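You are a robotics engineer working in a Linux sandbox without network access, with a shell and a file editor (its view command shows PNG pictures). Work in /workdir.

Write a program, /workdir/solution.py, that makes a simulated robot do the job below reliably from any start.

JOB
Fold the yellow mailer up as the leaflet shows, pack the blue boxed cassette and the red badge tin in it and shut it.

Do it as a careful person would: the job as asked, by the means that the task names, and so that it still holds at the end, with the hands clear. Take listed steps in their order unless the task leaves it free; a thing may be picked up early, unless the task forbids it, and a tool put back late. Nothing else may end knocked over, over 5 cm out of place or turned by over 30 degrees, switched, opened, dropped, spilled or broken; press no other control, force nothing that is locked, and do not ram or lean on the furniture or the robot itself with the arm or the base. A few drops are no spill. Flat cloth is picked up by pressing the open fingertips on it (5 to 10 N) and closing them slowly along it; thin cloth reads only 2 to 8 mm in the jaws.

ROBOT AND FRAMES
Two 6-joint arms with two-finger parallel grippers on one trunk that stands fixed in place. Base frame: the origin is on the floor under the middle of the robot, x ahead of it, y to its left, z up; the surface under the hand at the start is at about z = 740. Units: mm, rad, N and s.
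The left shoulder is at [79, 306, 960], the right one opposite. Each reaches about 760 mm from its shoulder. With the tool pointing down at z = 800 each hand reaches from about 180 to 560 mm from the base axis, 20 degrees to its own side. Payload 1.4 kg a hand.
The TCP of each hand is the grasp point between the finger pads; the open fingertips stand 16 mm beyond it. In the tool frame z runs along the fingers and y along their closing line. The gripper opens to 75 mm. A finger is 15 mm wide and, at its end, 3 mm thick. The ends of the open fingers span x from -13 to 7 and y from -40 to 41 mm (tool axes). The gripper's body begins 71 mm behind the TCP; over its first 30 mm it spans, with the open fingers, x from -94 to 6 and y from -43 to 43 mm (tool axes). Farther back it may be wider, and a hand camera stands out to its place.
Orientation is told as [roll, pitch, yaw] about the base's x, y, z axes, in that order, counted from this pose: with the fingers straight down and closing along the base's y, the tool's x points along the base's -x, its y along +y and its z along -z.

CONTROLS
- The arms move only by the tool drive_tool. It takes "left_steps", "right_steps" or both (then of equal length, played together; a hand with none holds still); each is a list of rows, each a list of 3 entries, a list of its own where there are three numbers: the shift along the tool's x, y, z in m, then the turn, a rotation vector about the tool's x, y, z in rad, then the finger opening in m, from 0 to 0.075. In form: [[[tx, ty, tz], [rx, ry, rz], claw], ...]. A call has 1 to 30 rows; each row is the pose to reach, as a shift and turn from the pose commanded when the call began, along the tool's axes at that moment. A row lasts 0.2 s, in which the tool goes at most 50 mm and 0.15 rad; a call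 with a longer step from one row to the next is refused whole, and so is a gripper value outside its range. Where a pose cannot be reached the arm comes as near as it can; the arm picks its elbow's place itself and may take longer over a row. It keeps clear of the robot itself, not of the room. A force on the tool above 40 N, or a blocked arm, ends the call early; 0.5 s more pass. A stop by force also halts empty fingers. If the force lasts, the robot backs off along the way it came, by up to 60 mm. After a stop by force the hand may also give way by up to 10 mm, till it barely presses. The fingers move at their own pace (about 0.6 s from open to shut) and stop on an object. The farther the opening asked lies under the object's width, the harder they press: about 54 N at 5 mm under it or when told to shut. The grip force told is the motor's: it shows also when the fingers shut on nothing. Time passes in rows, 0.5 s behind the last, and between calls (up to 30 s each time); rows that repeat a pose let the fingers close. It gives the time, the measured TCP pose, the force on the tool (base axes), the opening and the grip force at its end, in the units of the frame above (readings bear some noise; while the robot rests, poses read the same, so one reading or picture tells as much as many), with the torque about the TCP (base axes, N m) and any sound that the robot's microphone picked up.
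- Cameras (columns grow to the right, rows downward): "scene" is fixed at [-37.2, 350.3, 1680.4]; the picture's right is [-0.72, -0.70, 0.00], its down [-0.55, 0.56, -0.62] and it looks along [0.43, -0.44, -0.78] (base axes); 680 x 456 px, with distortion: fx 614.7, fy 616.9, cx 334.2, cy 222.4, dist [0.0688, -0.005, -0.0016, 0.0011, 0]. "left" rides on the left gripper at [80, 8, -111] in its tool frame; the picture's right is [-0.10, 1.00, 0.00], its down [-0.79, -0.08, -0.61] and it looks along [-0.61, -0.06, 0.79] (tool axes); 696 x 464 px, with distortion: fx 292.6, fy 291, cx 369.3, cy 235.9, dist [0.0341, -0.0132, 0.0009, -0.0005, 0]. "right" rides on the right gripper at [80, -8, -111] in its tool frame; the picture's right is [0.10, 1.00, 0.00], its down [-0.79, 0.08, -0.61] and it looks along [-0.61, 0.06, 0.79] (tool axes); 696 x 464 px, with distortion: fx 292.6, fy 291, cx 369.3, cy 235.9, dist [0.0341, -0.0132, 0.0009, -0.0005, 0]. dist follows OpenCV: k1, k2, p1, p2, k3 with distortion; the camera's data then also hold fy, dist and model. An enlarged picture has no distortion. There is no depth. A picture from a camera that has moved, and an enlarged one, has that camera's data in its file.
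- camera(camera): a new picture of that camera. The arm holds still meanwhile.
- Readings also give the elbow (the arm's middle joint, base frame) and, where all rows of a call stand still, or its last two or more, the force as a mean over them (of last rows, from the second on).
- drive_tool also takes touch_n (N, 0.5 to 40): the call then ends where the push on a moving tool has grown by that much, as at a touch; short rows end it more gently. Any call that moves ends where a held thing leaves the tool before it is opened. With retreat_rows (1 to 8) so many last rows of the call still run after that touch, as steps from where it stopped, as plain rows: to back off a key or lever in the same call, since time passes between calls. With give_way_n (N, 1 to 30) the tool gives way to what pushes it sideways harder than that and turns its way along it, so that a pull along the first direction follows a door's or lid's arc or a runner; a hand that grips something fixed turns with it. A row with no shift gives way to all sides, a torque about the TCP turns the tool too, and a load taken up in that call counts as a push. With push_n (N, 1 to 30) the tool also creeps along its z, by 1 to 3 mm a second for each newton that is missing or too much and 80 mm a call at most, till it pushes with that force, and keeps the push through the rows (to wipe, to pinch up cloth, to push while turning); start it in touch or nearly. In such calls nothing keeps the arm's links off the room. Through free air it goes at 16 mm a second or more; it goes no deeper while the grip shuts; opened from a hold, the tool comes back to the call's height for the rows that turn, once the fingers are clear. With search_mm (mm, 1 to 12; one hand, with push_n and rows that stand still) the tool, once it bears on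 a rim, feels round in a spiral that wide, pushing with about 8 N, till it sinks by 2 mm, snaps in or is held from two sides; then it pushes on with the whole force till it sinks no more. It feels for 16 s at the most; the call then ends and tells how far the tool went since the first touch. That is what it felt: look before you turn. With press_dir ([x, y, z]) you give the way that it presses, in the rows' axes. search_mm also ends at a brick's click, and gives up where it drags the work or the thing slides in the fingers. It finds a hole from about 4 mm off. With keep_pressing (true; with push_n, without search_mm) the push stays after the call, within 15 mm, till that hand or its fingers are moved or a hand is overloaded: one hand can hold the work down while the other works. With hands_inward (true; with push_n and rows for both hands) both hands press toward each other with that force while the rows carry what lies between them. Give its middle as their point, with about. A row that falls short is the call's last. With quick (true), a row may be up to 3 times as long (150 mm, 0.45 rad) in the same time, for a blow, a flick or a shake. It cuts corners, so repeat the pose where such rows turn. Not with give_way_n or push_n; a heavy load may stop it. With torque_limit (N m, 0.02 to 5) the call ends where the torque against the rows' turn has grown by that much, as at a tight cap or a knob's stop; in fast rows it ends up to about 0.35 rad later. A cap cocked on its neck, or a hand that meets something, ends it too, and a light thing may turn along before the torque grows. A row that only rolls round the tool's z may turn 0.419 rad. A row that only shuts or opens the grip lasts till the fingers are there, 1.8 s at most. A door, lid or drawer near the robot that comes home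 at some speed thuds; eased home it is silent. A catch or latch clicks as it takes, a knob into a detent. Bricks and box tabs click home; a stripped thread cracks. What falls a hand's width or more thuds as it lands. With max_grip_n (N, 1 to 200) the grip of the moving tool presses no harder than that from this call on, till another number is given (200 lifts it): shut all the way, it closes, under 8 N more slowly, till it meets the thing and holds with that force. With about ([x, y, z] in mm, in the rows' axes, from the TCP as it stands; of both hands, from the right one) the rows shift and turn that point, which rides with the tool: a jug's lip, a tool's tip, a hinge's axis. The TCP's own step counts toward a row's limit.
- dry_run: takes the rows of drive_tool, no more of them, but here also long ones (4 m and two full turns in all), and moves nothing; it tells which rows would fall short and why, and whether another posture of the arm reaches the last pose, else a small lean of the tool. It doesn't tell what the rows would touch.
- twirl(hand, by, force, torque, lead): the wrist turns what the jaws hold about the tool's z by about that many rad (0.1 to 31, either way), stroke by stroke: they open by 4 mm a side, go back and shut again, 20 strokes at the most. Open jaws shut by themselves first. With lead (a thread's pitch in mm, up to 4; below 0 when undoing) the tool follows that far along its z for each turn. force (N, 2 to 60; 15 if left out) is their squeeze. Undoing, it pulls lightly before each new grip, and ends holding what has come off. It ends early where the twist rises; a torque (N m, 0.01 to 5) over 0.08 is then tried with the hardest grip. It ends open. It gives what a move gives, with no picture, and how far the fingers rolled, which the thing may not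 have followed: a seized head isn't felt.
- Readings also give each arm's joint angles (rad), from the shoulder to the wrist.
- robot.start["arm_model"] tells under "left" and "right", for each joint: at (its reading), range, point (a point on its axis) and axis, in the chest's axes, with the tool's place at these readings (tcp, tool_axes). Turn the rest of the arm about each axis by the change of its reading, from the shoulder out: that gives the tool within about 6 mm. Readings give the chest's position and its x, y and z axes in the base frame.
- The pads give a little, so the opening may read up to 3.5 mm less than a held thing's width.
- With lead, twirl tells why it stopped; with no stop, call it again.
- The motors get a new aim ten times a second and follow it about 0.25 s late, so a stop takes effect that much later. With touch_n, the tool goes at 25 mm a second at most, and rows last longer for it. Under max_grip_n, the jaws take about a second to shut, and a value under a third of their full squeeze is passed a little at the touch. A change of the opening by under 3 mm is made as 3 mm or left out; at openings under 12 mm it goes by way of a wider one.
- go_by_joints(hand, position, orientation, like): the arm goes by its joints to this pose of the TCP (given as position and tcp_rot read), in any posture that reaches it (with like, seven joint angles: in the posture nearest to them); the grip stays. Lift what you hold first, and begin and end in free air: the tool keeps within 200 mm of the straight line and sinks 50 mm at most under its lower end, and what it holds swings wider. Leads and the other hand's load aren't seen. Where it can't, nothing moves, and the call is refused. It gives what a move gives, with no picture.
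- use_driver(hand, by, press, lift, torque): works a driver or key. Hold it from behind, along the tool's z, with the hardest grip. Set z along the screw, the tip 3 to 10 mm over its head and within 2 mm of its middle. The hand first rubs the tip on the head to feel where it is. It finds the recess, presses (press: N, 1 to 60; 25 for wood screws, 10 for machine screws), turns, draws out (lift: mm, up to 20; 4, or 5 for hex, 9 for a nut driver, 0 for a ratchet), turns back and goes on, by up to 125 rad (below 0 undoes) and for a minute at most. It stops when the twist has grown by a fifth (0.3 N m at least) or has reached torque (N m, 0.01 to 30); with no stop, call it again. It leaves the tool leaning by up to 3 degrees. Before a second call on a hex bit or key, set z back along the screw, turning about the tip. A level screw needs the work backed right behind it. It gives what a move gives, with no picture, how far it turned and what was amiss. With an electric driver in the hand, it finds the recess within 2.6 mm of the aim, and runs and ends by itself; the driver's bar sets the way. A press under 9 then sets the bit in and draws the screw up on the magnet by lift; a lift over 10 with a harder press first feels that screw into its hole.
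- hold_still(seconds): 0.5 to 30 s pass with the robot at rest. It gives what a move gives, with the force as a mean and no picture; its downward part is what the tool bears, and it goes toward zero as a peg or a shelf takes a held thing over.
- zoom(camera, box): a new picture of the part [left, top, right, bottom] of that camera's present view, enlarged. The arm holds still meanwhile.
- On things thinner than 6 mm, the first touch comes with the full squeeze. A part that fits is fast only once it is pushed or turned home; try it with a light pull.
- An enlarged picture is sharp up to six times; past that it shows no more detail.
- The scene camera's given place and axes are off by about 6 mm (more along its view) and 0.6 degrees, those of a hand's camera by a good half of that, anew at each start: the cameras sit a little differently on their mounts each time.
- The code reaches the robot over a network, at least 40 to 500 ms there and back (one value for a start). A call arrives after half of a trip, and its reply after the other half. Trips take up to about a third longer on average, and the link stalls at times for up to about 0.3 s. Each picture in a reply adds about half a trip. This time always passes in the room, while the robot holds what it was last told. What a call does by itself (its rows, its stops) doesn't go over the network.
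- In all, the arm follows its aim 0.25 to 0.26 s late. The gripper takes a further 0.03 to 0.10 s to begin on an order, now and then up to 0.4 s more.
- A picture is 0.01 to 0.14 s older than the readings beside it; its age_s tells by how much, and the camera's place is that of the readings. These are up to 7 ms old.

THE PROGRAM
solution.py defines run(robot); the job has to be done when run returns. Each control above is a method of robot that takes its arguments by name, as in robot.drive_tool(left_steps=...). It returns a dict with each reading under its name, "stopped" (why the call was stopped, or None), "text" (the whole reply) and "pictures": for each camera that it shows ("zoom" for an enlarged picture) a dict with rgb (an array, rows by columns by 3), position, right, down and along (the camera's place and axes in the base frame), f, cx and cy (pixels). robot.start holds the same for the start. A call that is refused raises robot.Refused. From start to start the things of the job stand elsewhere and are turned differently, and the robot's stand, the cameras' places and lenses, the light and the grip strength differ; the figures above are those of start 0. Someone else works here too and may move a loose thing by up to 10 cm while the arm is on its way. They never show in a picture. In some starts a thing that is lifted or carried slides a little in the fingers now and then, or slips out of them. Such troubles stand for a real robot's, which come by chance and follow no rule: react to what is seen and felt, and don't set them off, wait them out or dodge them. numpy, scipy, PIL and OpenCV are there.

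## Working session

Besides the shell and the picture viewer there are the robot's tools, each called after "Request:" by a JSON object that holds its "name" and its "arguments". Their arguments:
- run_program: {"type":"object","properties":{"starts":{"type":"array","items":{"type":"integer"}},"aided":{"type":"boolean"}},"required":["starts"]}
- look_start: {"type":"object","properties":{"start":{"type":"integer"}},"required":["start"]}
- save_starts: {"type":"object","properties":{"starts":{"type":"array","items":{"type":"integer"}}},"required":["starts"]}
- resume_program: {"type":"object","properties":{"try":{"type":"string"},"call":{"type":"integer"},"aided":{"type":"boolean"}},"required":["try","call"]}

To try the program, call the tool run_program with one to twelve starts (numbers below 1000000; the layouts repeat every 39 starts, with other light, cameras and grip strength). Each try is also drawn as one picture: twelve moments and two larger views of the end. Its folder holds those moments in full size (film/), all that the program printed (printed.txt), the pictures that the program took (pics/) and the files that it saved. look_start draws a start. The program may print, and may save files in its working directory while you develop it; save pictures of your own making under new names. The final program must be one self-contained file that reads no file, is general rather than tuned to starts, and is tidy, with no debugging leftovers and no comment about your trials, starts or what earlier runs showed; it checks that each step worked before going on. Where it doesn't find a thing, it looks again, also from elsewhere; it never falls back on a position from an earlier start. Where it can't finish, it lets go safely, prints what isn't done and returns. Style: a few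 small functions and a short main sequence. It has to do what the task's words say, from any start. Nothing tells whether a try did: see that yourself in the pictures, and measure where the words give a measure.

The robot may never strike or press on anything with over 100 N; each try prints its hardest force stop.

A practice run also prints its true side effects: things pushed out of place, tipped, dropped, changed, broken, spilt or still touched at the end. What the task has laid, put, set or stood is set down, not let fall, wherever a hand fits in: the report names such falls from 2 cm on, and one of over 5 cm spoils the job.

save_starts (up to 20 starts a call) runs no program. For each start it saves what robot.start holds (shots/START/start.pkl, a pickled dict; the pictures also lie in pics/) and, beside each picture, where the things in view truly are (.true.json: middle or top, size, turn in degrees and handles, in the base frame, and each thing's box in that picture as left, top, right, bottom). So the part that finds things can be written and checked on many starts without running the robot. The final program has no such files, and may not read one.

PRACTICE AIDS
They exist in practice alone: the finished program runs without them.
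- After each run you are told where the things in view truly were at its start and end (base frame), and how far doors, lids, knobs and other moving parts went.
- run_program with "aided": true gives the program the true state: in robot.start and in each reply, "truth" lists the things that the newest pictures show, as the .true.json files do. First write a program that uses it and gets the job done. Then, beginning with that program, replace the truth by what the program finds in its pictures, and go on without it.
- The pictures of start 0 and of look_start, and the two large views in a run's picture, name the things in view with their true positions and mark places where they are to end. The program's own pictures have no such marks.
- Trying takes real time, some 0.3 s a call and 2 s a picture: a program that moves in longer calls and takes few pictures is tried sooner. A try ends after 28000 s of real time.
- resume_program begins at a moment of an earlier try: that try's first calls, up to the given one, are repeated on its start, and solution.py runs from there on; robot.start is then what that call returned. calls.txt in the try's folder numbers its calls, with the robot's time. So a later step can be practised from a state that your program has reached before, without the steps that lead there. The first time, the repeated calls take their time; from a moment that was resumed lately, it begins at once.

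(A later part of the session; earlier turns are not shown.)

```bash
cd /workdir; cat dev/b_vision.py
```

```text
# ---------------------------------------------------------------- pictures

class View:
    """A picture, its lens, and where the robot says that it was taken."""

    def __init__(self, camera, picture, joints, gaps):
        self.camera, self.joints, self.gaps = camera, joints, gaps
        self.told = frame(np.transpose([picture[k] for k in ('right', 'down', 'along')]), picture['position'])
        self.focal = np.array([picture['f'], picture.get('fy') or picture['f']])
        self.centre = np.array([picture['cx'], picture['cy']])
        self.dist = np.array(picture['dist'] if 'dist' in picture else np.zeros(5), float)
        self.rgb = cv2.GaussianBlur(picture['rgb'].astype(np.float32), (0, 0), 0.7)
        self.size = np.array(self.rgb.shape[1::-1])
        red, green, blue = np.moveaxis(self.rgb, 2, 0)
        self.coloured = {'tin': (red - green > 0.27 * (red + green + 30)) & (green - blue < 0.25 * (red - green)),
                         'cassette': blue - np.maximum(red, green) > 0.25 * (blue + 15)}
        self.glow = green - blue
        self.yellow = self.glow / (green + blue + 15)

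    def project(self, pose, points):
        """Pixels of points; those behind or far beside the camera land outside the picture."""
        p = carry(inv(pose), points)
        x, y = np.moveaxis(np.clip(p[..., :2] / np.maximum(p[..., 2:], 1e-3), -2, 2), -1, 0)
        k1, k2, p1, p2, k3 = self.dist
        r2 = np.minimum(x * x + y * y, 3)
        gain = 1 + r2 * (k1 + r2 * (k2 + r2 * k3))
        return self.centre + self.focal * np.stack([x * gain + 2 * p1 * x * y + p2 * (r2 + 2 * x * x),
                                                    y * gain + 2 * p2 * x * y + p1 * (r2 + 2 * y * y)], -1)

    def shows(self, pixels, margin=3):
        return ((pixels > margin) & (pixels < self.size - 1 - margin)).all(-1)


def sample(image, pixels):
    return map_coordinates(image, [pixels[..., 1], pixels[..., 0]], order=1, mode='nearest')


def hidden_by_card(frames, eye, points, owner):
    hidden = np.zeros(len(points), bool)
    for k, t in enumerate(frames.values()):
        start, ends = carry(inv(t), eye), carry(inv(t), points)
        with np.errstate(divide='ignore', invalid='ignore'):
            part = start[2] / (start[2] - ends[:, 2])
            hit = start + part[:, None] * (ends - start)
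            ahead = (part > 0) & ((1 - part) * np.linalg.norm(ends - start, axis=1) > 2)
        hidden |= ahead & (panel_at(hit) == k) & (owner != k)
    return hidden


def visible_edges(frames, eye):
    """Samples on the edges that bound the card as seen from eye: flat points, normals, panels."""
    side = np.array([np.sign(carry(inv(t), eye)[2]) for t in frames.values()])
    crease = EDGE_BEYOND >= 0
    keep = ~crease | (side[EDGE_OWNER] != side[EDGE_BEYOND])
    points = EDGE_POINTS + HALF_CARD * (side[EDGE_OWNER, None] * Z + 0.7 * crease[:, None] * EDGE_NORMALS)
    stack = np.array(list(frames.values()))[EDGE_OWNER]
    world = place(stack, points)
    facing = abs(np.sum(stack[:, :3, 2] * (world - eye), 1)) / np.linalg.norm(world - eye, axis=1)
    keep &= (facing > 0.12) & ~hidden_by_card(frames, eye, place(stack, points - 2 * EDGE_NORMALS), EDGE_OWNER)
    keep &= ~hidden_by_card(frames, eye, world, EDGE_OWNER)
    return points[keep], EDGE_NORMALS[keep], EDGE_OWNER[keep]


def place(stack, points):
    return np.einsum('nij,nj->ni', stack[:, :3, :3], points) + stack[:, :3, 3]


def edge_strength(view, pixels, normals, steps):
    """How much the card seems to end at each of so many steps along the normals (0 to about 1)."""
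    line = pixels[:, None] + normals[:, None] * np.arange(steps[0] - 2, steps[-1] + 2.1, 0.5)[:, None]
    yellow, glow = sample(view.yellow, line), sample(view.glow, line)
    drop = (glow[:, 3:-5] - glow[:, 5:-3]) / (glow[:, :-8].clip(0) + 10)
    drop = np.maximum(drop, -0.6 * drop) + yellow[:, 3:-5] - yellow[:, 5:-3]
    return drop * np.clip((yellow[:, :-8] - 0.3) / 0.15, 0, 1)


def find_edges(view, pixels, normals, reach):
    """Offsets along the normals to the card's edges within reach, and which of them were found."""
    steps = np.arange(-np.ceil(reach.max()), np.ceil(reach.max()) + 0.1, 0.5)
    strength = edge_strength(view, pixels, normals, steps)
    best = np.argmax(np.minimum(strength, 0.35 + 0.2 * strength) * np.clip(1 - 0.5 * (steps / reach[:, None]) ** 2, 0, 1), 1)
    best = np.clip(best, 1, len(steps) - 2)
    a, b, c = (strength[np.arange(len(best)), best + i] for i in (-1, 0, 1))
    offsets = steps[best] + 0.5 * np.clip(0.5 * (a - c) / np.minimum(a - 2 * b + c, -1e-6), -1, 1)
    return offsets, (b > 0.06) & (abs(offsets) < reach)


# ---------------------------------------------------------------- what is known of the scene

# The range and the step in which a crease's angle is sought.
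SCANS = {'front': (-4, 105, 3), 'back': (-3, 105, 1.5), 'lid': (-50, 95, 2), 'tuck': (-30, 120, 4), 'wing': (-12, 120, 4),
         'front ear': (-36, 115, 4), 'back ear': (-36, 115, 4), 'outer': (0, 95, 3), 'top': (0, 100, 10), 'inner': (-40, 110, 4)}


class World:
    """Mean and covariance of the mailer's pose and folds, the joints' errors and the cameras' errors."""

    BOX, FOLDS, SCENE = slice(0, 3), slice(3, 19), slice(43, 49)
    OFFSETS = {'left': slice(19, 25), 'right': slice(31, 37)}
    MOUNTS = {'left': slice(25, 31), 'right': slice(37, 43), 'scene': SCENE}
    JITTER = np.array([1.0, 1.0, 1.0, 0.3, 0.3, 0.3])
    WANDER = np.array([0.06, 0.05, 0.05, 0.12, 0.12, 0.12])

    def __init__(self, start):
        self.chains = {h: Chain(start['arm_model'][h], np.array(start['chest position'])) for h in self.OFFSETS}
        self.lens = {h: inv(read_pose(start, h)) @ View(h, start['pictures'][h], None, None).told for h in self.chains}
        arm = [0.8, 0.6, 0.6, 1.8, 1.8, 1.8, 3, 3, 3.5, 0.35, 0.35, 0.35]
        self.x, self.seen, self.unsure, self.locked = np.zeros(49), np.zeros(16), set(), set()
        self.cov = np.diag(np.r_[15, 15, 4, [0.2] * 16, arm, arm, 5, 5, 8, 0.6, 0.6, 0.6] ** 2)

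    def box(self, x=None):
        x = self.x if x is None else x
        return shift(x[0], x[1], TABLE + HALF_CARD) @ turn(Z, x[2])

    def panels(self, x=None):
        return folded(self.box(x), (self.x if x is None else x)[self.FOLDS])

    def angle(self, name):
        return self.x[2 + NAMES.index(name)]

    def doubt(self, index, spread, value=None):
        """Something may have changed by about spread, or is now near value."""
        self.cov[index, index] += np.square(spread)
        if value is not None:
            self.x[index] = value

    def expect(self, name, angle, spread):
        """A crease should now stand near an angle. With a wide spread, it is sought if it is not seen there."""
        if name not in self.locked:
            self.doubt(2 + NAMES.index(name), spread, angle)
            self.unsure |= {name} if spread >= 6 else set()

    def lock(self, *names):
        """These creases are now held square."""
        for name in names:
            index = 2 + NAMES.index(name)
            self.cov[index], self.cov[:, index] = 0, 0
            self.doubt(index, 1.2, 90)
            self.seen[index - 3] = 90
        self.locked |= set(names)
        self.unsure -= self.locked

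    def drift(self):
        """Between two looks, bent creases creep and the arms' errors change."""
        for index, name in enumerate(NAMES[1:], 3):
            self.doubt(index, 0 if name in self.locked else 2 if abs(self.x[index]) > 4 else 0.3)
        for offsets in self.OFFSETS.values():
            self.doubt(np.r_[offsets], self.WANDER)

    def tool(self, hand, joints, x=None):
        """Where a tool truly is at these readings."""
        return self.chains[hand].pose(joints + (self.x if x is None else x)[self.OFFSETS[hand]])

    def camera(self, view, x=None):
        x = self.x if x is None else x
        mount = twist(x[self.MOUNTS[view.camera]])
        if view.camera == 'scene':
            return view.told @ mount
        return self.tool(view.camera, view.joints[view.camera], x) @ self.lens[view.camera] @ mount

    def masked(self, view):
        """Marks where in a picture the hands and forearms are, and where there is neither they nor card."""
        mask = np.zeros(view.size[::-1], np.uint8)
        pose = self.camera(view)
        for hand, chain in self.chains.items():
            tool = self.tool(hand, view.joints[hand])
            pieces = [carry(tool, p) for p in hand_hulls(view.gaps[hand])[:4 if hand == view.camera else 6]]
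            if hand != view.camera:
                joints = [carry(t, p) for t, p in zip(chain.links(view.joints[hand]), chain.points)]
                ball = 45 * np.r_[np.eye(3), -np.eye(3)]
                pieces += [np.r_[a + ball, b + ball] for a, b in zip(joints[1:4], joints[2:5])]
            for piece in pieces:
                piece = np.concatenate([piece + part * (piece[:, None] - piece) for part in (0.25, 0.5)]).reshape(-1, 3)
                piece = piece[carry(inv(pose), piece)[:, 2] > 15]
                if len(piece):
                    cv2.fillConvexPoly(mask, cv2.convexHull(view.project(pose, piece).astype(np.int32)), 1)
        view.mask = cv2.dilate(mask, np.ones((9, 9), np.uint8))
        view.bare = cv2.erode(((view.yellow < 0.3) & (view.mask == 0)).astype(np.uint8), np.ones((5, 5), np.uint8))
        return view

    def covered(self, view, x):
        """Where in a picture card should be, and is."""
        cover = np.zeros(view.size[::-1], np.uint8)
        for name, t in self.panels(x).items():
            cv2.fillPoly(cover, [view.project(view.pose, carry(t, OUTLINES[name])).astype(np.int32)], 1)
        return cover * (view.yellow > 0.3)

    def edges(self, view, x):
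        """Visible edge samples: flat points, their panels, their pixels and their normals there."""
        frames, pose = self.panels(x), view.pose
        points, normals, owner = visible_edges(frames, pose[:3, 3])
        stack = np.array(list(frames.values()))[owner]
        pixels, out, along = (view.project(pose, place(stack, points + d))
                              for d in (0, normals / 2, np.cross(Z, normals) / 2))
        across = (along - pixels) @ [[0, 1], [-1, 0]]
        across *= (np.sign(np.sum(across * (out - pixels), 1)) / (np.linalg.norm(across, axis=1) + 1e-9))[:, None]
        keep = view.shows(pixels) & (sample(view.mask, pixels) == 0)
        return points[keep], owner[keep], pixels[keep], across[keep]

    def slopes(self, view, x, points, owner):
        """How the pixels of these samples move with the state and with the picture's own jitter."""
        frames, pose = self.panels(x), view.pose
        world = place(np.array(list(frames.values()))[owner], points)
        pixels = view.project(pose, world)
        jac = np.zeros((len(points), 2, len(x) + 6))
        for i in range(19):
            nudged = np.array(list(self.panels(x + 0.1 * (np.arange(len(x)) == i)).values()))
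            jac[..., i] = (view.project(pose, place(nudged[owner], points)) - pixels) / 0.1
        for i in range(6):
            jac[..., len(x) + i] = (view.project(pose @ twist(0.1 * np.eye(6)[i]), world) - pixels) / 0.1
        before = inv(self.camera(view, x))
        for i in np.r_[self.MOUNTS[view.camera], self.OFFSETS.get(view.camera, slice(0))]:
            move = before @ self.camera(view, x + 0.1 * (np.arange(len(x)) == i))
            jac[..., i] = jac[..., len(x):] @ np.r_[move[:3, 3], rotvec(move)] / 0.1
        return jac

    def fit(self, views):
        """Corrects the state by the card's edges in these pictures. Gives the samples found and sought, by panel."""
        n = len(self.x)
        prior = np.r_[self.x, np.zeros(6 * len(views))]
        cov = np.diag(np.r_[np.zeros(n), np.tile(self.JITTER, len(views)) ** 2])
        cov[:n, :n] = self.cov
        state, stiffness = prior.copy(), np.linalg.inv(cov)
        for narrowing in (1, 1, 0.7, 0.5, 0.3, 0.2, 0.1, 0.05, 0, 0):
            samples = []
            for k, view in enumerate(views):
                own = slice(n + 6 * k, n + 6 * k + 6)
                view.pose = self.camera(view, state[:n]) @ twist(state[own])
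                points, owner, pixels, across = self.edges(view, state[:n])
                if not len(points):
                    continue
                slope = np.einsum('ni,nij->nj', across, self.slopes(view, state[:n], points, owner))
                jac = np.zeros((len(points), len(state)))
                jac[:, :n], jac[:, own] = slope[:, :n], slope[:, n:]
                scale = np.linalg.norm(slope[:, n:n + 2], axis=1)
                reach = np.clip(3 * narrowing * np.sqrt(np.sum(jac @ cov * jac, 1)), 2 + scale, 50)
                offset, hit = find_edges(view, pixels, across, reach)
                faint = sample(self.covered(view, state[:n]), pixels + 3 * across) > 0
                samples.append((jac, offset, reach, 1 + scale, owner, hit, faint))
            if not samples:
                return np.zeros((len(NAMES), 2))
            jac, offset, reach, noise, owner, hit, faint = map(np.concatenate, zip(*samples))
            step = np.zeros(len(state))
            for tolerance in (1, 0.5, 0.3, 0.3, 0.3):
                weight = hit / (1 + ((offset - jac @ step) / (tolerance * reach)) ** 2) ** 2
                weight /= noise ** 2 + (0.5 * reach * (narrowing > 0)) ** 2
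                information = stiffness + jac.T * weight @ jac
                step = np.linalg.solve(information, jac.T * weight @ offset - stiffness @ (state - prior))
            state += step
        self.x, self.cov = state[:n], np.linalg.inv(information)[:n, :n]
        good = hit & (abs(offset - jac @ step) < 0.7 * noise)
        return np.transpose([np.bincount(owner, w, len(NAMES)) for w in (good, np.where(faint & ~good, 0.4, 1))])

    def likeness(self, view, x):
        """How well a picture bears out a state: edges count for it, blank edges and faces that are not yellow against."""
        _, _, pixels, across = self.edges(view, x)
        strength = edge_strength(view, pixels, across, (-2, 2)).max(1) if len(pixels) else np.zeros(0)
        faces = view.project(view.pose, place(np.array(list(self.panels(x).values()))[CARD_OWNER], CARD_POINTS))
        return np.sum(np.clip(strength / 0.12, 0, 1) - 0.5) - 1.5 * sample(view.bare, faces[view.shows(faces)]).sum()

    def scan(self, views, name, expected):
        """The angle of a crease that the pictures bear out best, if that is clearly not the present one."""
        index = 2 + NAMES.index(name)
        angles = np.r_[self.x[index], np.arange(*SCANS[name if isinstance(name, str) else name[0]])]
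        scores = [sum(self.likeness(v, np.where(np.arange(len(self.x)) == index, a, self.x)) for v in views) for a in angles]
        return angles[np.argmax(scores - np.minimum(abs(angles - expected) / 8, 4) + 3 * (angles == angles[0]))]

    def adjust(self, views):
        """Fits the pictures, trying other angles for doubtful creases whose edges are missing. Gives the share found."""
        guess, cov = self.x.copy(), self.cov.copy()
        counts = self.fit(views)
        changed = False
        for index, name in enumerate(NAMES[1:], 3):
            good, total = counts[BRANCHES[name]].sum(0)
            if name in self.unsure and good < 0.8 * total and counts[:, 0].sum() > 0.5 * counts[:, 1].sum():
                angle = self.scan(views, name, guess[index])
                if abs(angle - self.x[index]) > 4:
                    guess[index], self.x[index], changed = angle, angle, True
        if changed:
            self.x, self.cov = guess, cov
            counts = self.fit(views)
        return counts[:, 0].sum() / max(counts[:, 1].sum(), 60)

    def locate(self, views):
        """Finds the mailer in pictures: as expected, else folded as when last seen, else farther off."""
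        self.drift()
        prior, cov, results = self.x.copy(), self.cov.copy(), []
        self.shares = []
        guesses = [prior[self.FOLDS]] + ([self.seen] if abs(self.seen - prior[self.FOLDS]).max() > 12 else [])
        for reach, folds in [(reach, folds) for reach in (0, 120) for folds in guesses]:
            self.x, self.cov = prior.copy(), cov.copy()
            self.x[self.FOLDS] = folds
            if reach:
                self.search(views, reach, 40)
            share = self.adjust(views)
            if share > 0.6:
                results.append((sum(self.likeness(v, self.x) for v in views) - 6 * len(results), self.x, self.cov))
            self.shares.append(round(100 * share))
            if share > 0.8:
                break
        _, self.x, self.cov = max(results, key=lambda result: result[0], default=(0, prior, cov))
        if results:
            self.seen, self.unsure = self.x[self.FOLDS].copy(), set()
        return bool(results)

    def search(self, views, reach, turned):
        """Seeks the mailer's place within reach (mm, degrees) by where the pictures are yellow."""
        frames = folded(shift(z=TABLE + HALF_CARD), self.x[self.FOLDS])
        points = place(np.array(list(frames.values()))[CARD_OWNER], CARD_POINTS)
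        maps = []
        for view in views:
            pose = self.camera(view)
            votes = np.where(view.yellow > 0.3, 1.0, -1.0) * (view.mask == 0)
            votes[[0, -1]] = votes[:, [0, -1]] = 0
            maps.append((view, pose, cv2.blur(votes, (5, 5))))
        best = self.x[:3]
        for spans, steps in (((reach, reach, turned), (20, 20, 10)), ((20, 20, 10), (5, 5, 2.5))):
            xs, ys, yaws = (b + np.arange(-(a // s), a // s + 1) * s for b, a, s in zip(best, spans, steps))
            places = np.array([(x, y, 0) for x in xs for y in ys])
            scores = np.array([sum(sample(votes, view.project(pose, places[:, None] + carry(turn(Z, yaw), points))).sum(1)
                                   for view, pose, votes in maps) for yaw in yaws])
            i, k = np.unravel_index(scores.argmax(), scores.shape)
            best = np.r_[places[k, :2], yaws[i]]
        self.cov[:3], self.cov[:, :3] = 0, 0
        self.doubt(np.arange(3), (10, 10, 3), best)

    def fit_fingertips(self, view):
        """Corrects a hand camera's mount by where it sees the open fingertips. Tells whether it saw both."""
        tips = np.array([(6.5, s * (view.gaps[view.camera] / 2 + 1.5), 15.3) for s in (-1, 1)])
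        mount = self.MOUNTS[view.camera]

        def pixels(x):
            return view.project(self.lens[view.camera] @ twist(x[mount]), tips).ravel()
        seen = [fingertip(view, guess) for guess in pixels(self.x).reshape(2, 2)]
        if any(p is None for p in seen):
            return False
        return self.correct(pixels, np.ravel(seen), 0.7)

    def touched(self, hand, joints, gap, height):
        """Corrects an arm's errors by the height at which its fingertips bear on something."""
        ends = np.concatenate([finger[:4] for finger in hand_hulls(gap)[:2]])
        self.correct(lambda x: carry(self.tool(hand, joints, x), ends)[:, 2].min(keepdims=True), height, 0.8)

    def correct(self, predict, seen, noise):
        """Takes in a measurement unless it is implausible."""
        now = predict(self.x)
        jac = np.transpose([(predict(self.x + 0.1 * e) - now) / 0.1 for e in np.eye(len(self.x))])
        error, spread = seen - now, jac @ self.cov @ jac.T + noise ** 2 * np.eye(len(now))
        if error @ np.linalg.solve(spread, error) > 25:
            return False
        gain = self.cov @ jac.T @ np.linalg.inv(spread)
        self.x, self.cov = self.x + gain @ error, self.cov - gain @ jac @ self.cov
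        return True


def fingertip(view, guess):
    """The apex of the dark finger that points up the picture near guess, or None."""
    u, v = np.round(guess).astype(int) - 30
    patch = cv2.resize(view.rgb[v:v + 70, u:u + 60, 0], None, fx=4, fy=4, interpolation=cv2.INTER_CUBIC)
    ground, finger = np.median(patch[:60]), np.percentile(patch[-30:], 8)
    _, labels = cv2.connectedComponents((patch < (ground + finger) / 2).astype(np.uint8))
    blob = labels == np.bincount(labels[-1][labels[-1] > 0], minlength=2).argmax()
    rows, columns = np.nonzero(blob)
    if finger > 0.6 * ground or not len(rows) or not 0 < rows.min() < 230 or not 40 < blob[rows.min() + 40].sum() < 88:
        return None
    return u + columns[rows < rows.min() + 10].mean() / 4 - 0.375, v + rows.min() / 4 - 0.5


# ---------------------------------------------------------------- tin and cassette in pictures

SHAPES = {'tin': {'flat': np.array([(*polar(25, a), z) for a in range(0, 360, 15) for z in (1, 18)])},
          'cassette': {'upright': block((-8.5, 8.5), (-54.5, 54.5), (17, 78)),
                       'flat': block((-35, 35), (-54.5, 54.5), (0, 17))}}


def find_thing(world, view, name, height=TABLE):
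    """The best match of a thing's outline with a patch of its colour: overlap, how it lies, and its frame."""
    pose, best = world.camera(view), (0, None, None)
    mask = cv2.morphologyEx(view.coloured[name].astype(np.uint8), cv2.MORPH_CLOSE, np.ones((7, 7), np.uint8))
    for contour in cv2.findContours(mask, cv2.RETR_EXTERNAL, cv2.CHAIN_APPROX_SIMPLE)[0]:
        patch = cv2.convexHull(contour).astype(np.float32)
        ray = pose[:3, :3] @ np.r_[(patch.mean((0, 1)) - view.centre) / view.focal, 1]
        for posture, shape in SHAPES[name].items():
            guess = pose[:3, 3] + ray * (height + shape[:, 2].mean() - pose[2, 3]) / min(ray[2], -0.01)
            if cv2.contourArea(contour) < 60 or not (170 < guess[0] < 720 and abs(guess[1]) < 750):
                continue

            def mismatch(p):
                pixels = view.project(pose, carry(shift(p[0], p[1], height) @ turn(Z, p[2]), shape))
                outline = cv2.convexHull(pixels.astype(np.float32))
                common = cv2.intersectConvexConvex(outline, patch)[0]
                return -common / (cv2.contourArea(outline) + cv2.contourArea(patch) - common)
            first = np.array(min(((*guess[:2], yaw) for yaw in range(-90, 90, 15)), key=mismatch))
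            fit = minimize(mismatch, first, method='Nelder-Mead', tol=0.05,
                           options={'initial_simplex': first + 8 * np.eye(4, 3, -1)})
            if -fit.fun > best[0]:
                best = -fit.fun, posture, shift(*fit.x[:2], height) @ turn(Z, fit.x[2] if name == 'cassette' else 0)
    return best
```

```bash
cd /workdir; cat /tmp/rl.sh; for s in 0 2 4 6 7 8 9 11 12 13 14 17; do echo "== $s"; grep -E "STEP rolling|raised|\] bent . tips.*(out|top|inn)|squeezed . tips.*(out|top|inn)|pressed|PROBLEM" runs/063_start$s/log.txt | sed -n '/rolling the right/,$p' | cut -c1-130 | head -9; done
```

```text
#!/bin/bash
# rl.sh run starts... : first attempt of rolls
r=$1; shift
for s in "$@"; do echo "== $s"; /workdir/lg $r:$s "${FROM:-rolling the right}" 300 | awk -v N=${N:-1} '/STEP moving the box/{exit} /PROBLEM/{print substr($0,1,130); if (++n>=N) exit} /nipped|over|ironed|squeezed|bent|pressed|raised|FORCE/ && !/PROBLEM/' | sed -E 's/^ ?\[([0-9]+)\] /\1 /; s/tips \[([-0-9]+ [-0-9]+ [-0-9]+) [^]]*\]/\1/; s/ (fe|be)L=[0-9]+//g; s/gap [0-9.]+ //; s/ (top|inn)R=[0-9]+ (top|inn)R=[0-9]+ outL/ outL/' | cut -c1-130; done
== 0
[411] STEP rolling the right wall t=762.3
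[444] raised r tips [  8. -94.  42.   6. -66.  67.] lead [-9. 15.  5.] F [  4. -12.  -1.] gap 37.3 feR=119 beR=120 outR=92 topR=47
[446] bent r tips [  10. -102.   14.    9.  -71.   39.] lead [-12.  21.   7.] F [ 1. -8.  5.] gap 39.4 feR=119 beR=120 outR=92 top
[449] PROBLEM stopped in row 15 (right hand): the force on the tool passed roll_side:1199 < roll_right:1248 t=854.6
[492] raised r tips [ 10. -94.  43.   9. -66.  67.] lead [-12.  16.   5.] F [  3. -12.  -1.] gap 37.3 front=88 back=84 feR=110 beR
[494] bent r tips [  12. -102.   15.   11.  -71.   40.] lead [-14.  21.   6.] F [-3. -9.  7.] gap 39.7 front=88 back=84 feR=110 be
[497] PROBLEM stopped in row 15 (right hand): the force on the tool passed roll_side:1199 < roll_right:1248 t=960.2
[537] raised r tips [ 13. -94.  44.  12. -66.  69.] lead [-15.  16.   3.] F [  5. -12.  -2.] gap 37.8 back=85 feR=110 beR=99 outR=
[539] bent r tips [  14. -100.   17.   13.  -71.   40.] lead [-16.  20.   5.] F [ -1. -11.   9.] gap 37.8 back=85 feR=110 beR=99 o
== 2
[389] STEP rolling the right wall t=744.0
[424] raised r tips [ -0. -77.  48.  -1. -51.  75.] lead [-2. -1. -2.] F [ 0. -1. -4.] gap 37.7 back=87 outR=84 topR=57 feL=103 be
[426] bent r tips [ -1. -76.  26.  -2. -50.  53.] lead [-1. -3. -7.] F [-0. -1.  8.] gap 37.9 back=87 outR=87 topR=71 innR=50 feL=
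[431] squeezed r tips [ -2. -78.   2.  -2. -69.   2.] lead [ 0. -7. -4.] F [-4.  3. 13.] gap 9.7 back=87 feR=90 outR=90 topR=77 in
[437] pressed 2 r tips [ -3. -74.  63.  -3. -74.  63.] lead [2. 1. 8.] F [-5. -3. 24.] gap 0.0 back=87 feR=90 outR=90 topR=84 innR
[445] STEP rolling the left wall t=864.2
[465] raised l tips [ 0. 48. 77.  1. 74. 49.] lead [-3.  3. -3.] F [ 1.  2. -5.] gap 38.4 topR=85 innR=95 outL=83 topL=61 innL=25
[467] bent l tips [-1. 48. 55. -0. 75. 27.] lead [-2.  4. -8.] F [-3.  2.  8.] gap 38.6 topR=85 innR=95 outL=84 topL=76 innL=45
[473] squeezed l tips [-1. 71.  5. -1. 80.  5.] lead [-2.  5. -7.] F [-0. -4. 17.] gap 8.5 topR=86 innR=95 outL=90 topL=71 innL=11
== 4
[363] STEP rolling the right wall t=611.1
[396] raised r tips [ 14. -89.  46.  13. -61.  72.] lead [-16.  10.   1.] F [ 2. -9. -2.] gap 37.6 front=85 back=86 feR=109 beR=12
[398] bent r tips [ 11. -93.  19.  11. -65.  45.] lead [-13.  13.   1.] F [ -2. -11.  10.] gap 38.0 front=85 back=86 feR=112 beR=1
[403] squeezed r tips [ -4. -85.   1.  -4. -76.   1.] lead [ 2.  0. -3.] F [-2. -1. 11.] gap 8.4 front=82 back=84 outR=73 topR=58 
[410] pressed 0 r tips [ -5. -88.   9.  -5. -88.   9.] lead [ 3. 10. 62.] F [-2. -4. 11.] gap 0.0 front=82 back=84 outR=52 topR=66
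[416] pressed 0 r tips [-33. -89.   7. -33. -89.   7.] lead [ 4.  9. 64.] F [-0. -5. 10.] gap 0.0 front=82 back=84 topR=72 innR=38
[424] pressed 0 r tips [ 15. -96.  13.  15. -96.  13.] lead [ 4. 18. 57.] F [ 0. -4.  5.] gap 0.0 front=81 back=83 outR=14 topR=86
[426] PROBLEM the tabs do not click into their slots press_home:1226 < roll_side:1206 < roll_right:1248 t=730.0
[466] raised r tips [ 17. -90.  48.  17. -63.  73.] lead [-19.  12.  -1.] F [  2. -10.  -2.] gap 38.0 front=86 feR=103 beR=105 out
== 6
[351] STEP rolling the right wall t=599.1
[384] raised r tips [ 15. -92.  45.  15. -64.  70.] lead [-17.  14.   2.] F [ 3. -9. -3.] gap 37.4 front=87 feR=105 beR=104 outR=9
[386] bent r tips [ 16. -93.  23.  16. -65.  48.] lead [-18.  13.  -2.] F [ -2. -12.  11.] gap 37.4 front=87 feR=108 beR=108 outR=
[393] squeezed r tips [ -2. -86.   1.  -2. -78.   1.] lead [-0.  2. -3.] F [-2.  0. 16.] gap 7.8 front=84 back=86 outR=84 topR=58 
[401] pressed 0 r tips [  0. -94.  16.   0. -94.  16.] lead [ 1. 13. 55.] F [-0. -3.  4.] gap 0.0 front=83 back=86 outR=6 topR=82 
[409] pressed 0 r tips [-28. -83.   8. -28. -83.   8.] lead [ 2.  2. 62.] F [-6. -1. 18.] gap 0.0 front=83 back=85 outR=0 topR=104
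[417] pressed 0 r tips [ 21. -84.   8.  21. -84.   8.] lead [ 1.  2. 62.] F [-7. -0. 20.] gap 0.0 front=82 back=83 outR=-0 topR=10
[419] PROBLEM the tabs do not click into their slots press_home:1226 < roll_side:1206 < roll_right:1248 t=726.0
[475] raised r tips [ -2. -76.  47.  -2. -49.  75.] lead [-0. -2. -2.] F [ 2.  0. -4.] gap 38.1 front=70 back=77 outR=12 topR=111 
== 7
[447] STEP rolling the right wall t=775.2
[480] raised r tips [  0. -76.  49.  -0. -50.  77.] lead [-2. -2. -3.] F [ 4. -1. -3.] gap 37.7 front=88 back=88 outR=82 topR=58 i
[482] bent r tips [ -1. -75.  27.  -1. -48.  56.] lead [-1. -4. -8.] F [-4. -2. 10.] gap 39.4 front=88 back=88 outR=82 topR=68 inn
[488] squeezed r tips [ -0. -80.   3.  -0. -70.   3.] lead [-2. -5. -5.] F [-3.  2. 12.] gap 9.4 feR=90 beR=90 outR=90 topR=80 inn
[496] pressed 2 r tips [ -1. -76.  63.  -1. -76.  63.] lead [2. 3. 7.] F [-7. -3. 25.] gap 0.0 feR=90 outR=90 topR=81 innR=99 feL=
[504] STEP rolling the left wall t=893.8
[525] raised l tips [-0. 50. 73. -0. 77. 46.] lead [-2.  1.  0.] F [ 0.  2. -4.] gap 37.9 topR=81 innR=99 outL=86 topL=58 innL=47
[527] bent l tips [-2. 51. 52. -2. 78. 24.] lead [-0.  1. -5.] F [-0.  0.  6.] gap 38.2 topR=81 innR=99 outL=85 topL=68 innL=62
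[532] squeezed l tips [ 1. 72.  6.  1. 81.  5.] lead [-3.  4. -8.] F [-1. -2. 14.] gap 9.1 topR=81 innR=99 outL=90 topL=74 innL=10
== 8
[369] STEP rolling the right wall t=719.3
[402] raised r tips [ 12. -92.  44.  11. -64.  69.] lead [-14.  14.   3.] F [  4. -10.  -2.] gap 37.2 front=85 back=86 feR=107 beR
[404] bent r tips [  8. -96.  15.   8. -66.  41.] lead [-10.  15.   5.] F [ -2. -12.   9.] gap 39.6 front=85 back=86 feR=108 beR=1
[409] squeezed r tips [ -5. -86.  -0.  -5. -77.  -0.] lead [ 2.  1. -2.] F [-2. -0. 10.] gap 9.3 front=83 back=83 outR=70 topR=58 
[416] pressed 0 r tips [ -7. -85.   6.  -7. -85.   6.] lead [ 4.  5. 65.] F [-1. -2.  6.] gap 0.0 front=83 back=83 outR=53 topR=61
[424] pressed 0 r tips [-32. -83.   5. -32. -83.   5.] lead [ 4.  2. 66.] F [ 0. -1.  6.] gap 0.0 front=83 back=83 outR=53 topR=59
[432] pressed 0 r tips [ 15. -90.   8.  15. -90.   8.] lead [ 6.  9. 63.] F [-1. -3.  8.] gap 0.0 front=83 back=83 topR=66 innR=40
[434] PROBLEM the tabs do not click into their slots press_home:1226 < roll_side:1206 < roll_right:1248 t=857.8
[473] raised r tips [ 17. -88.  50.  16. -60.  75.] lead [-19.  10.  -3.] F [ -0. -10.  -0.] gap 37.8 front=86 back=86 feR=104 beR
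== 9
[348] STEP rolling the right wall t=664.4
[380] raised r tips [  8. -88.  46.   8. -61.  71.] lead [-10.  10.   1.] F [ 0. -9. -3.] gap 37.0 front=88 feR=104 beR=104 outR=9
[382] bent r tips [  3. -90.  18.   3. -62.  44.] lead [-5. 11.  2.] F [ -6. -10.  10.] gap 37.4 front=88 feR=104 beR=104 outR=91 
[387] squeezed r tips [ -5. -86.  -1.  -5. -77.  -1.] lead [ 2.  1. -1.] F [-6. -2. 14.] gap 8.5 front=84 back=86 feR=96 outR=71 t
[393] pressed 0 r tips [-10. -96.   9. -10. -96.   9.] lead [ 5. 15. 61.] F [-1. -4.  7.] gap 0.0 front=84 back=85 feR=96 outR=28 
[400] pressed 0 r tips [-37. -94.  10. -37. -94.  10.] lead [ 6. 12. 60.] F [-0. -3.  4.] gap 0.0 front=84 back=85 feR=96 outR=13 
[408] pressed 0 r tips [ 15. -80.  11.  15. -80.  11.] lead [ 4. -1. 60.] F [-2. -1.  7.] gap 0.0 front=84 back=85 feR=97 beR=97 o
[410] PROBLEM the tabs do not click into their slots press_home:1226 < roll_side:1206 < roll_right:1248 t=795.7
[465] raised r tips [  0. -74.  50.  -0. -48.  78.] lead [-2. -3. -4.] F [ 1. -0. -4.] gap 38.5 front=70 back=68 feR=112 beR=94 ou
== 11
[399] STEP rolling the right wall t=707.5
[432] raised r tips [ 14. -89.  47.  13. -62.  72.] lead [-16.  11.  -0.] F [  2. -11.   0.] gap 38.0 front=87 beR=102 outR=91 top
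[434] bent r tips [  6. -96.  15.   7. -67.  39.] lead [-9. 16.  6.] F [ -4. -13.  10.] gap 37.7 front=87 beR=103 outR=91 topR=58 
[439] squeezed r tips [ -5. -86.   0.  -5. -77.   0.] lead [ 3.  1. -2.] F [-2. -0.  9.] gap 8.6 front=86 back=85 outR=71 topR=58 
[446] pressed 0 r tips [-12. -88.   6. -12. -88.   6.] lead [ 8.  8. 65.] F [-1. -2.  8.] gap 0.0 front=85 back=85 outR=50 topR=64
[453] pressed 0 r tips [-38. -86.   5. -38. -86.   5.] lead [ 7.  5. 65.] F [-0. -1.  4.] gap 0.0 front=85 back=85 outR=50 topR=58
[460] pressed 0 r tips [   9. -100.   11.    9. -100.   11.] lead [ 7. 19. 59.] F [-1. -4.  6.] gap 0.0 front=85 back=84 outR=16 t
[462] PROBLEM the tabs do not click into their slots press_home:1226 < roll_side:1206 < roll_right:1248 t=835.8
[509] raised r tips [ -0. -78.  47.  -0. -51.  74.] lead [-2. -0. -1.] F [-1. -2. -4.] gap 38.0 front=87 beR=100 outR=86 topR=58 i
== 12
[368] STEP rolling the right wall t=611.8
[401] raised r tips [ 18. -89.  50.  18. -62.  75.] lead [-20.  11.  -3.] F [  3. -11.  -1.] gap 37.3 front=88 back=86 feR=110 beR
[403] bent r tips [   9. -100.   13.   11.  -70.   38.] lead [-12.  19.   8.] F [ -0. -14.   9.] gap 39.3 front=88 back=86 feR=110
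[408] squeezed r tips [ -4. -85.   1.  -4. -76.   1.] lead [ 2.  0. -3.] F [-3. -2. 11.] gap 8.6 front=86 back=84 outR=72 topR=58 
[414] pressed 0 r tips [ -6. -88.   8.  -6. -88.   8.] lead [ 2.  9. 62.] F [-1. -4.  9.] gap 0.0 front=86 back=84 outR=51 topR=66
[422] pressed 0 r tips [-31. -83.  17. -31. -83.  17.] lead [0. 0. 0.] F [-2. -2.  6.] gap 0.0 front=86 back=84 outR=51 topR=61 in
[423] PROBLEM it found no way there; nothing moved _answer:53 < rebase:772 < press_home:1222 < roll_side:1206 < roll_right:1248 t=
[463] raised r tips [ 13. -87.  47.  13. -60.  72.] lead [-15.   9.   0.] F [ 2. -8. -5.] gap 37.3 front=88 feR=103 beR=103 outR=9
[465] bent r tips [  7. -94.  15.   8. -64.  42.] lead [-10.  13.   5.] F [ -0. -11.  10.] gap 39.6 front=88 feR=104 beR=104 outR=
== 13
[364] STEP rolling the right wall t=636.5
[395] raised r tips [ 13. -92.  45.  13. -64.  69.] lead [-15.  14.   2.] F [  2. -11.  -3.] gap 37.0 front=87 back=86 feR=114 beR
[397] bent r tips [ 10. -95.  17.  10. -65.  43.] lead [-12.  14.   3.] F [ -3. -12.  11.] gap 39.6 front=87 back=85 feR=116 beR=1
[402] squeezed r tips [ -3. -86.   0.  -3. -79.   0.] lead [ 1.  2. -2.] F [-3. -1. 10.] gap 7.7 front=84 back=82 feR=96 outR=70 t
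[408] pressed 0 r tips [ -5. -89.   5.  -5. -89.   5.] lead [ 2.  7. 65.] F [-1.  0.  4.] gap 0.0 front=84 back=82 feR=96 outR=53 
[415] pressed 0 r tips [-30. -88.   5. -30. -88.   5.] lead [ 2.  6. 65.] F [0. 2. 4.] gap 0.0 front=84 back=82 feR=96 outR=52 top
[424] pressed 0 r tips [ 19. -90.   6.  19. -90.   6.] lead [ 2.  9. 65.] F [-1. -1.  6.] gap 0.0 front=84 back=82 feR=96 outR=53 
[426] PROBLEM the tabs do not click into their slots press_home:1226 < roll_side:1206 < roll_right:1248 t=758.8
[466] raised r tips [ 14. -88.  46.  14. -61.  71.] lead [-16.  10.   1.] F [ 1. -8. -3.] gap 37.2 front=87 back=85 feR=113 beR=10
== 14
[366] STEP rolling the right wall t=626.2
[401] raised r tips [ -0. -74.  49.  -1. -48.  77.] lead [-2. -3. -3.] F [ 4. -2. -3.] gap 38.1 front=85 back=86 feR=96 outR=62 to
[403] bent r tips [ -0. -70.  32.  -1. -45.  61.] lead [ -1.  -9. -13.] F [-3. -4. 12.] gap 38.4 front=85 back=86 feR=116 beR=113 
[406] PROBLEM stopped in row 14 (right hand): the force on the tool passed roll_side:1199 < roll_right:1248 t=713.8
[445] raised r tips [ 14. -90.  46.  14. -62.  72.] lead [-16.  11.   0.] F [ 3. -9. -3.] gap 37.8 front=87 back=86 feR=112 beR=10
[447] bent r tips [ 12. -93.  20.  12. -65.  45.] lead [-14.  13.   1.] F [ -2. -13.  11.] gap 37.8 front=87 back=86 feR=112 beR=1
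[452] squeezed r tips [ -4. -86.   0.  -4. -77.   0.] lead [ 2.  1. -2.] F [-2. -1. 10.] gap 9.0 front=84 back=84 feR=96 outR=70 t
[457] pressed 0 r tips [ -9. -88.   6.  -9. -88.   6.] lead [ 4.  7. 65.] F [-1. -2.  9.] gap 0.0 front=84 back=83 feR=96 outR=47 
[463] pressed 0 r tips [-36. -89.   6. -36. -89.   6.] lead [ 6.  8. 65.] F [-0. -2.  7.] gap 0.0 front=84 back=83 feR=96 outR=39 
== 17
[425] STEP rolling the right wall t=690.5
[459] raised r tips [ 19. -90.  48.  18. -62.  74.] lead [-21.  11.  -1.] F [ 4. -9. -1.] gap 38.0 front=87 back=86 feR=109 beR=10
[461] bent r tips [ 12. -93.  19.  13. -65.  44.] lead [-15.  14.   2.] F [ -2. -13.  10.] gap 38.0 front=87 back=86 feR=110 beR=1
[466] squeezed r tips [ -3. -87.   0.  -3. -79.   0.] lead [ 1.  3. -2.] F [-2. -2.  9.] gap 8.1 front=84 back=85 outR=83 topR=58 
[472] pressed 0 r tips [  -8. -105.   15.   -8. -105.   15.] lead [ 5. 23. 55.] F [ 0. -7.  4.] gap 0.0 front=84 back=85 outR=12 t
[479] pressed 0 r tips [-33. -87.  11. -33. -87.  11.] lead [ 5.  5. 60.] F [-1. -2.  6.] gap 0.0 front=84 back=85 outR=-0 topR=10
[487] pressed 0 r tips [ 17. -82.   8.  17. -82.   8.] lead [ 2. -1. 61.] F [-1.  0. 10.] gap 0.0 front=84 back=85 outR=-0 topR=10
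[489] PROBLEM the tabs do not click into their slots press_home:1226 < roll_side:1206 < roll_right:1248 t=810.7
[537] raised r tips [  0. -74.  51.  -0. -48.  78.] lead [-2. -3. -5.] F [-0.  1. -3.] gap 38.0 front=82 back=80 outR=12 topR=71 i
```

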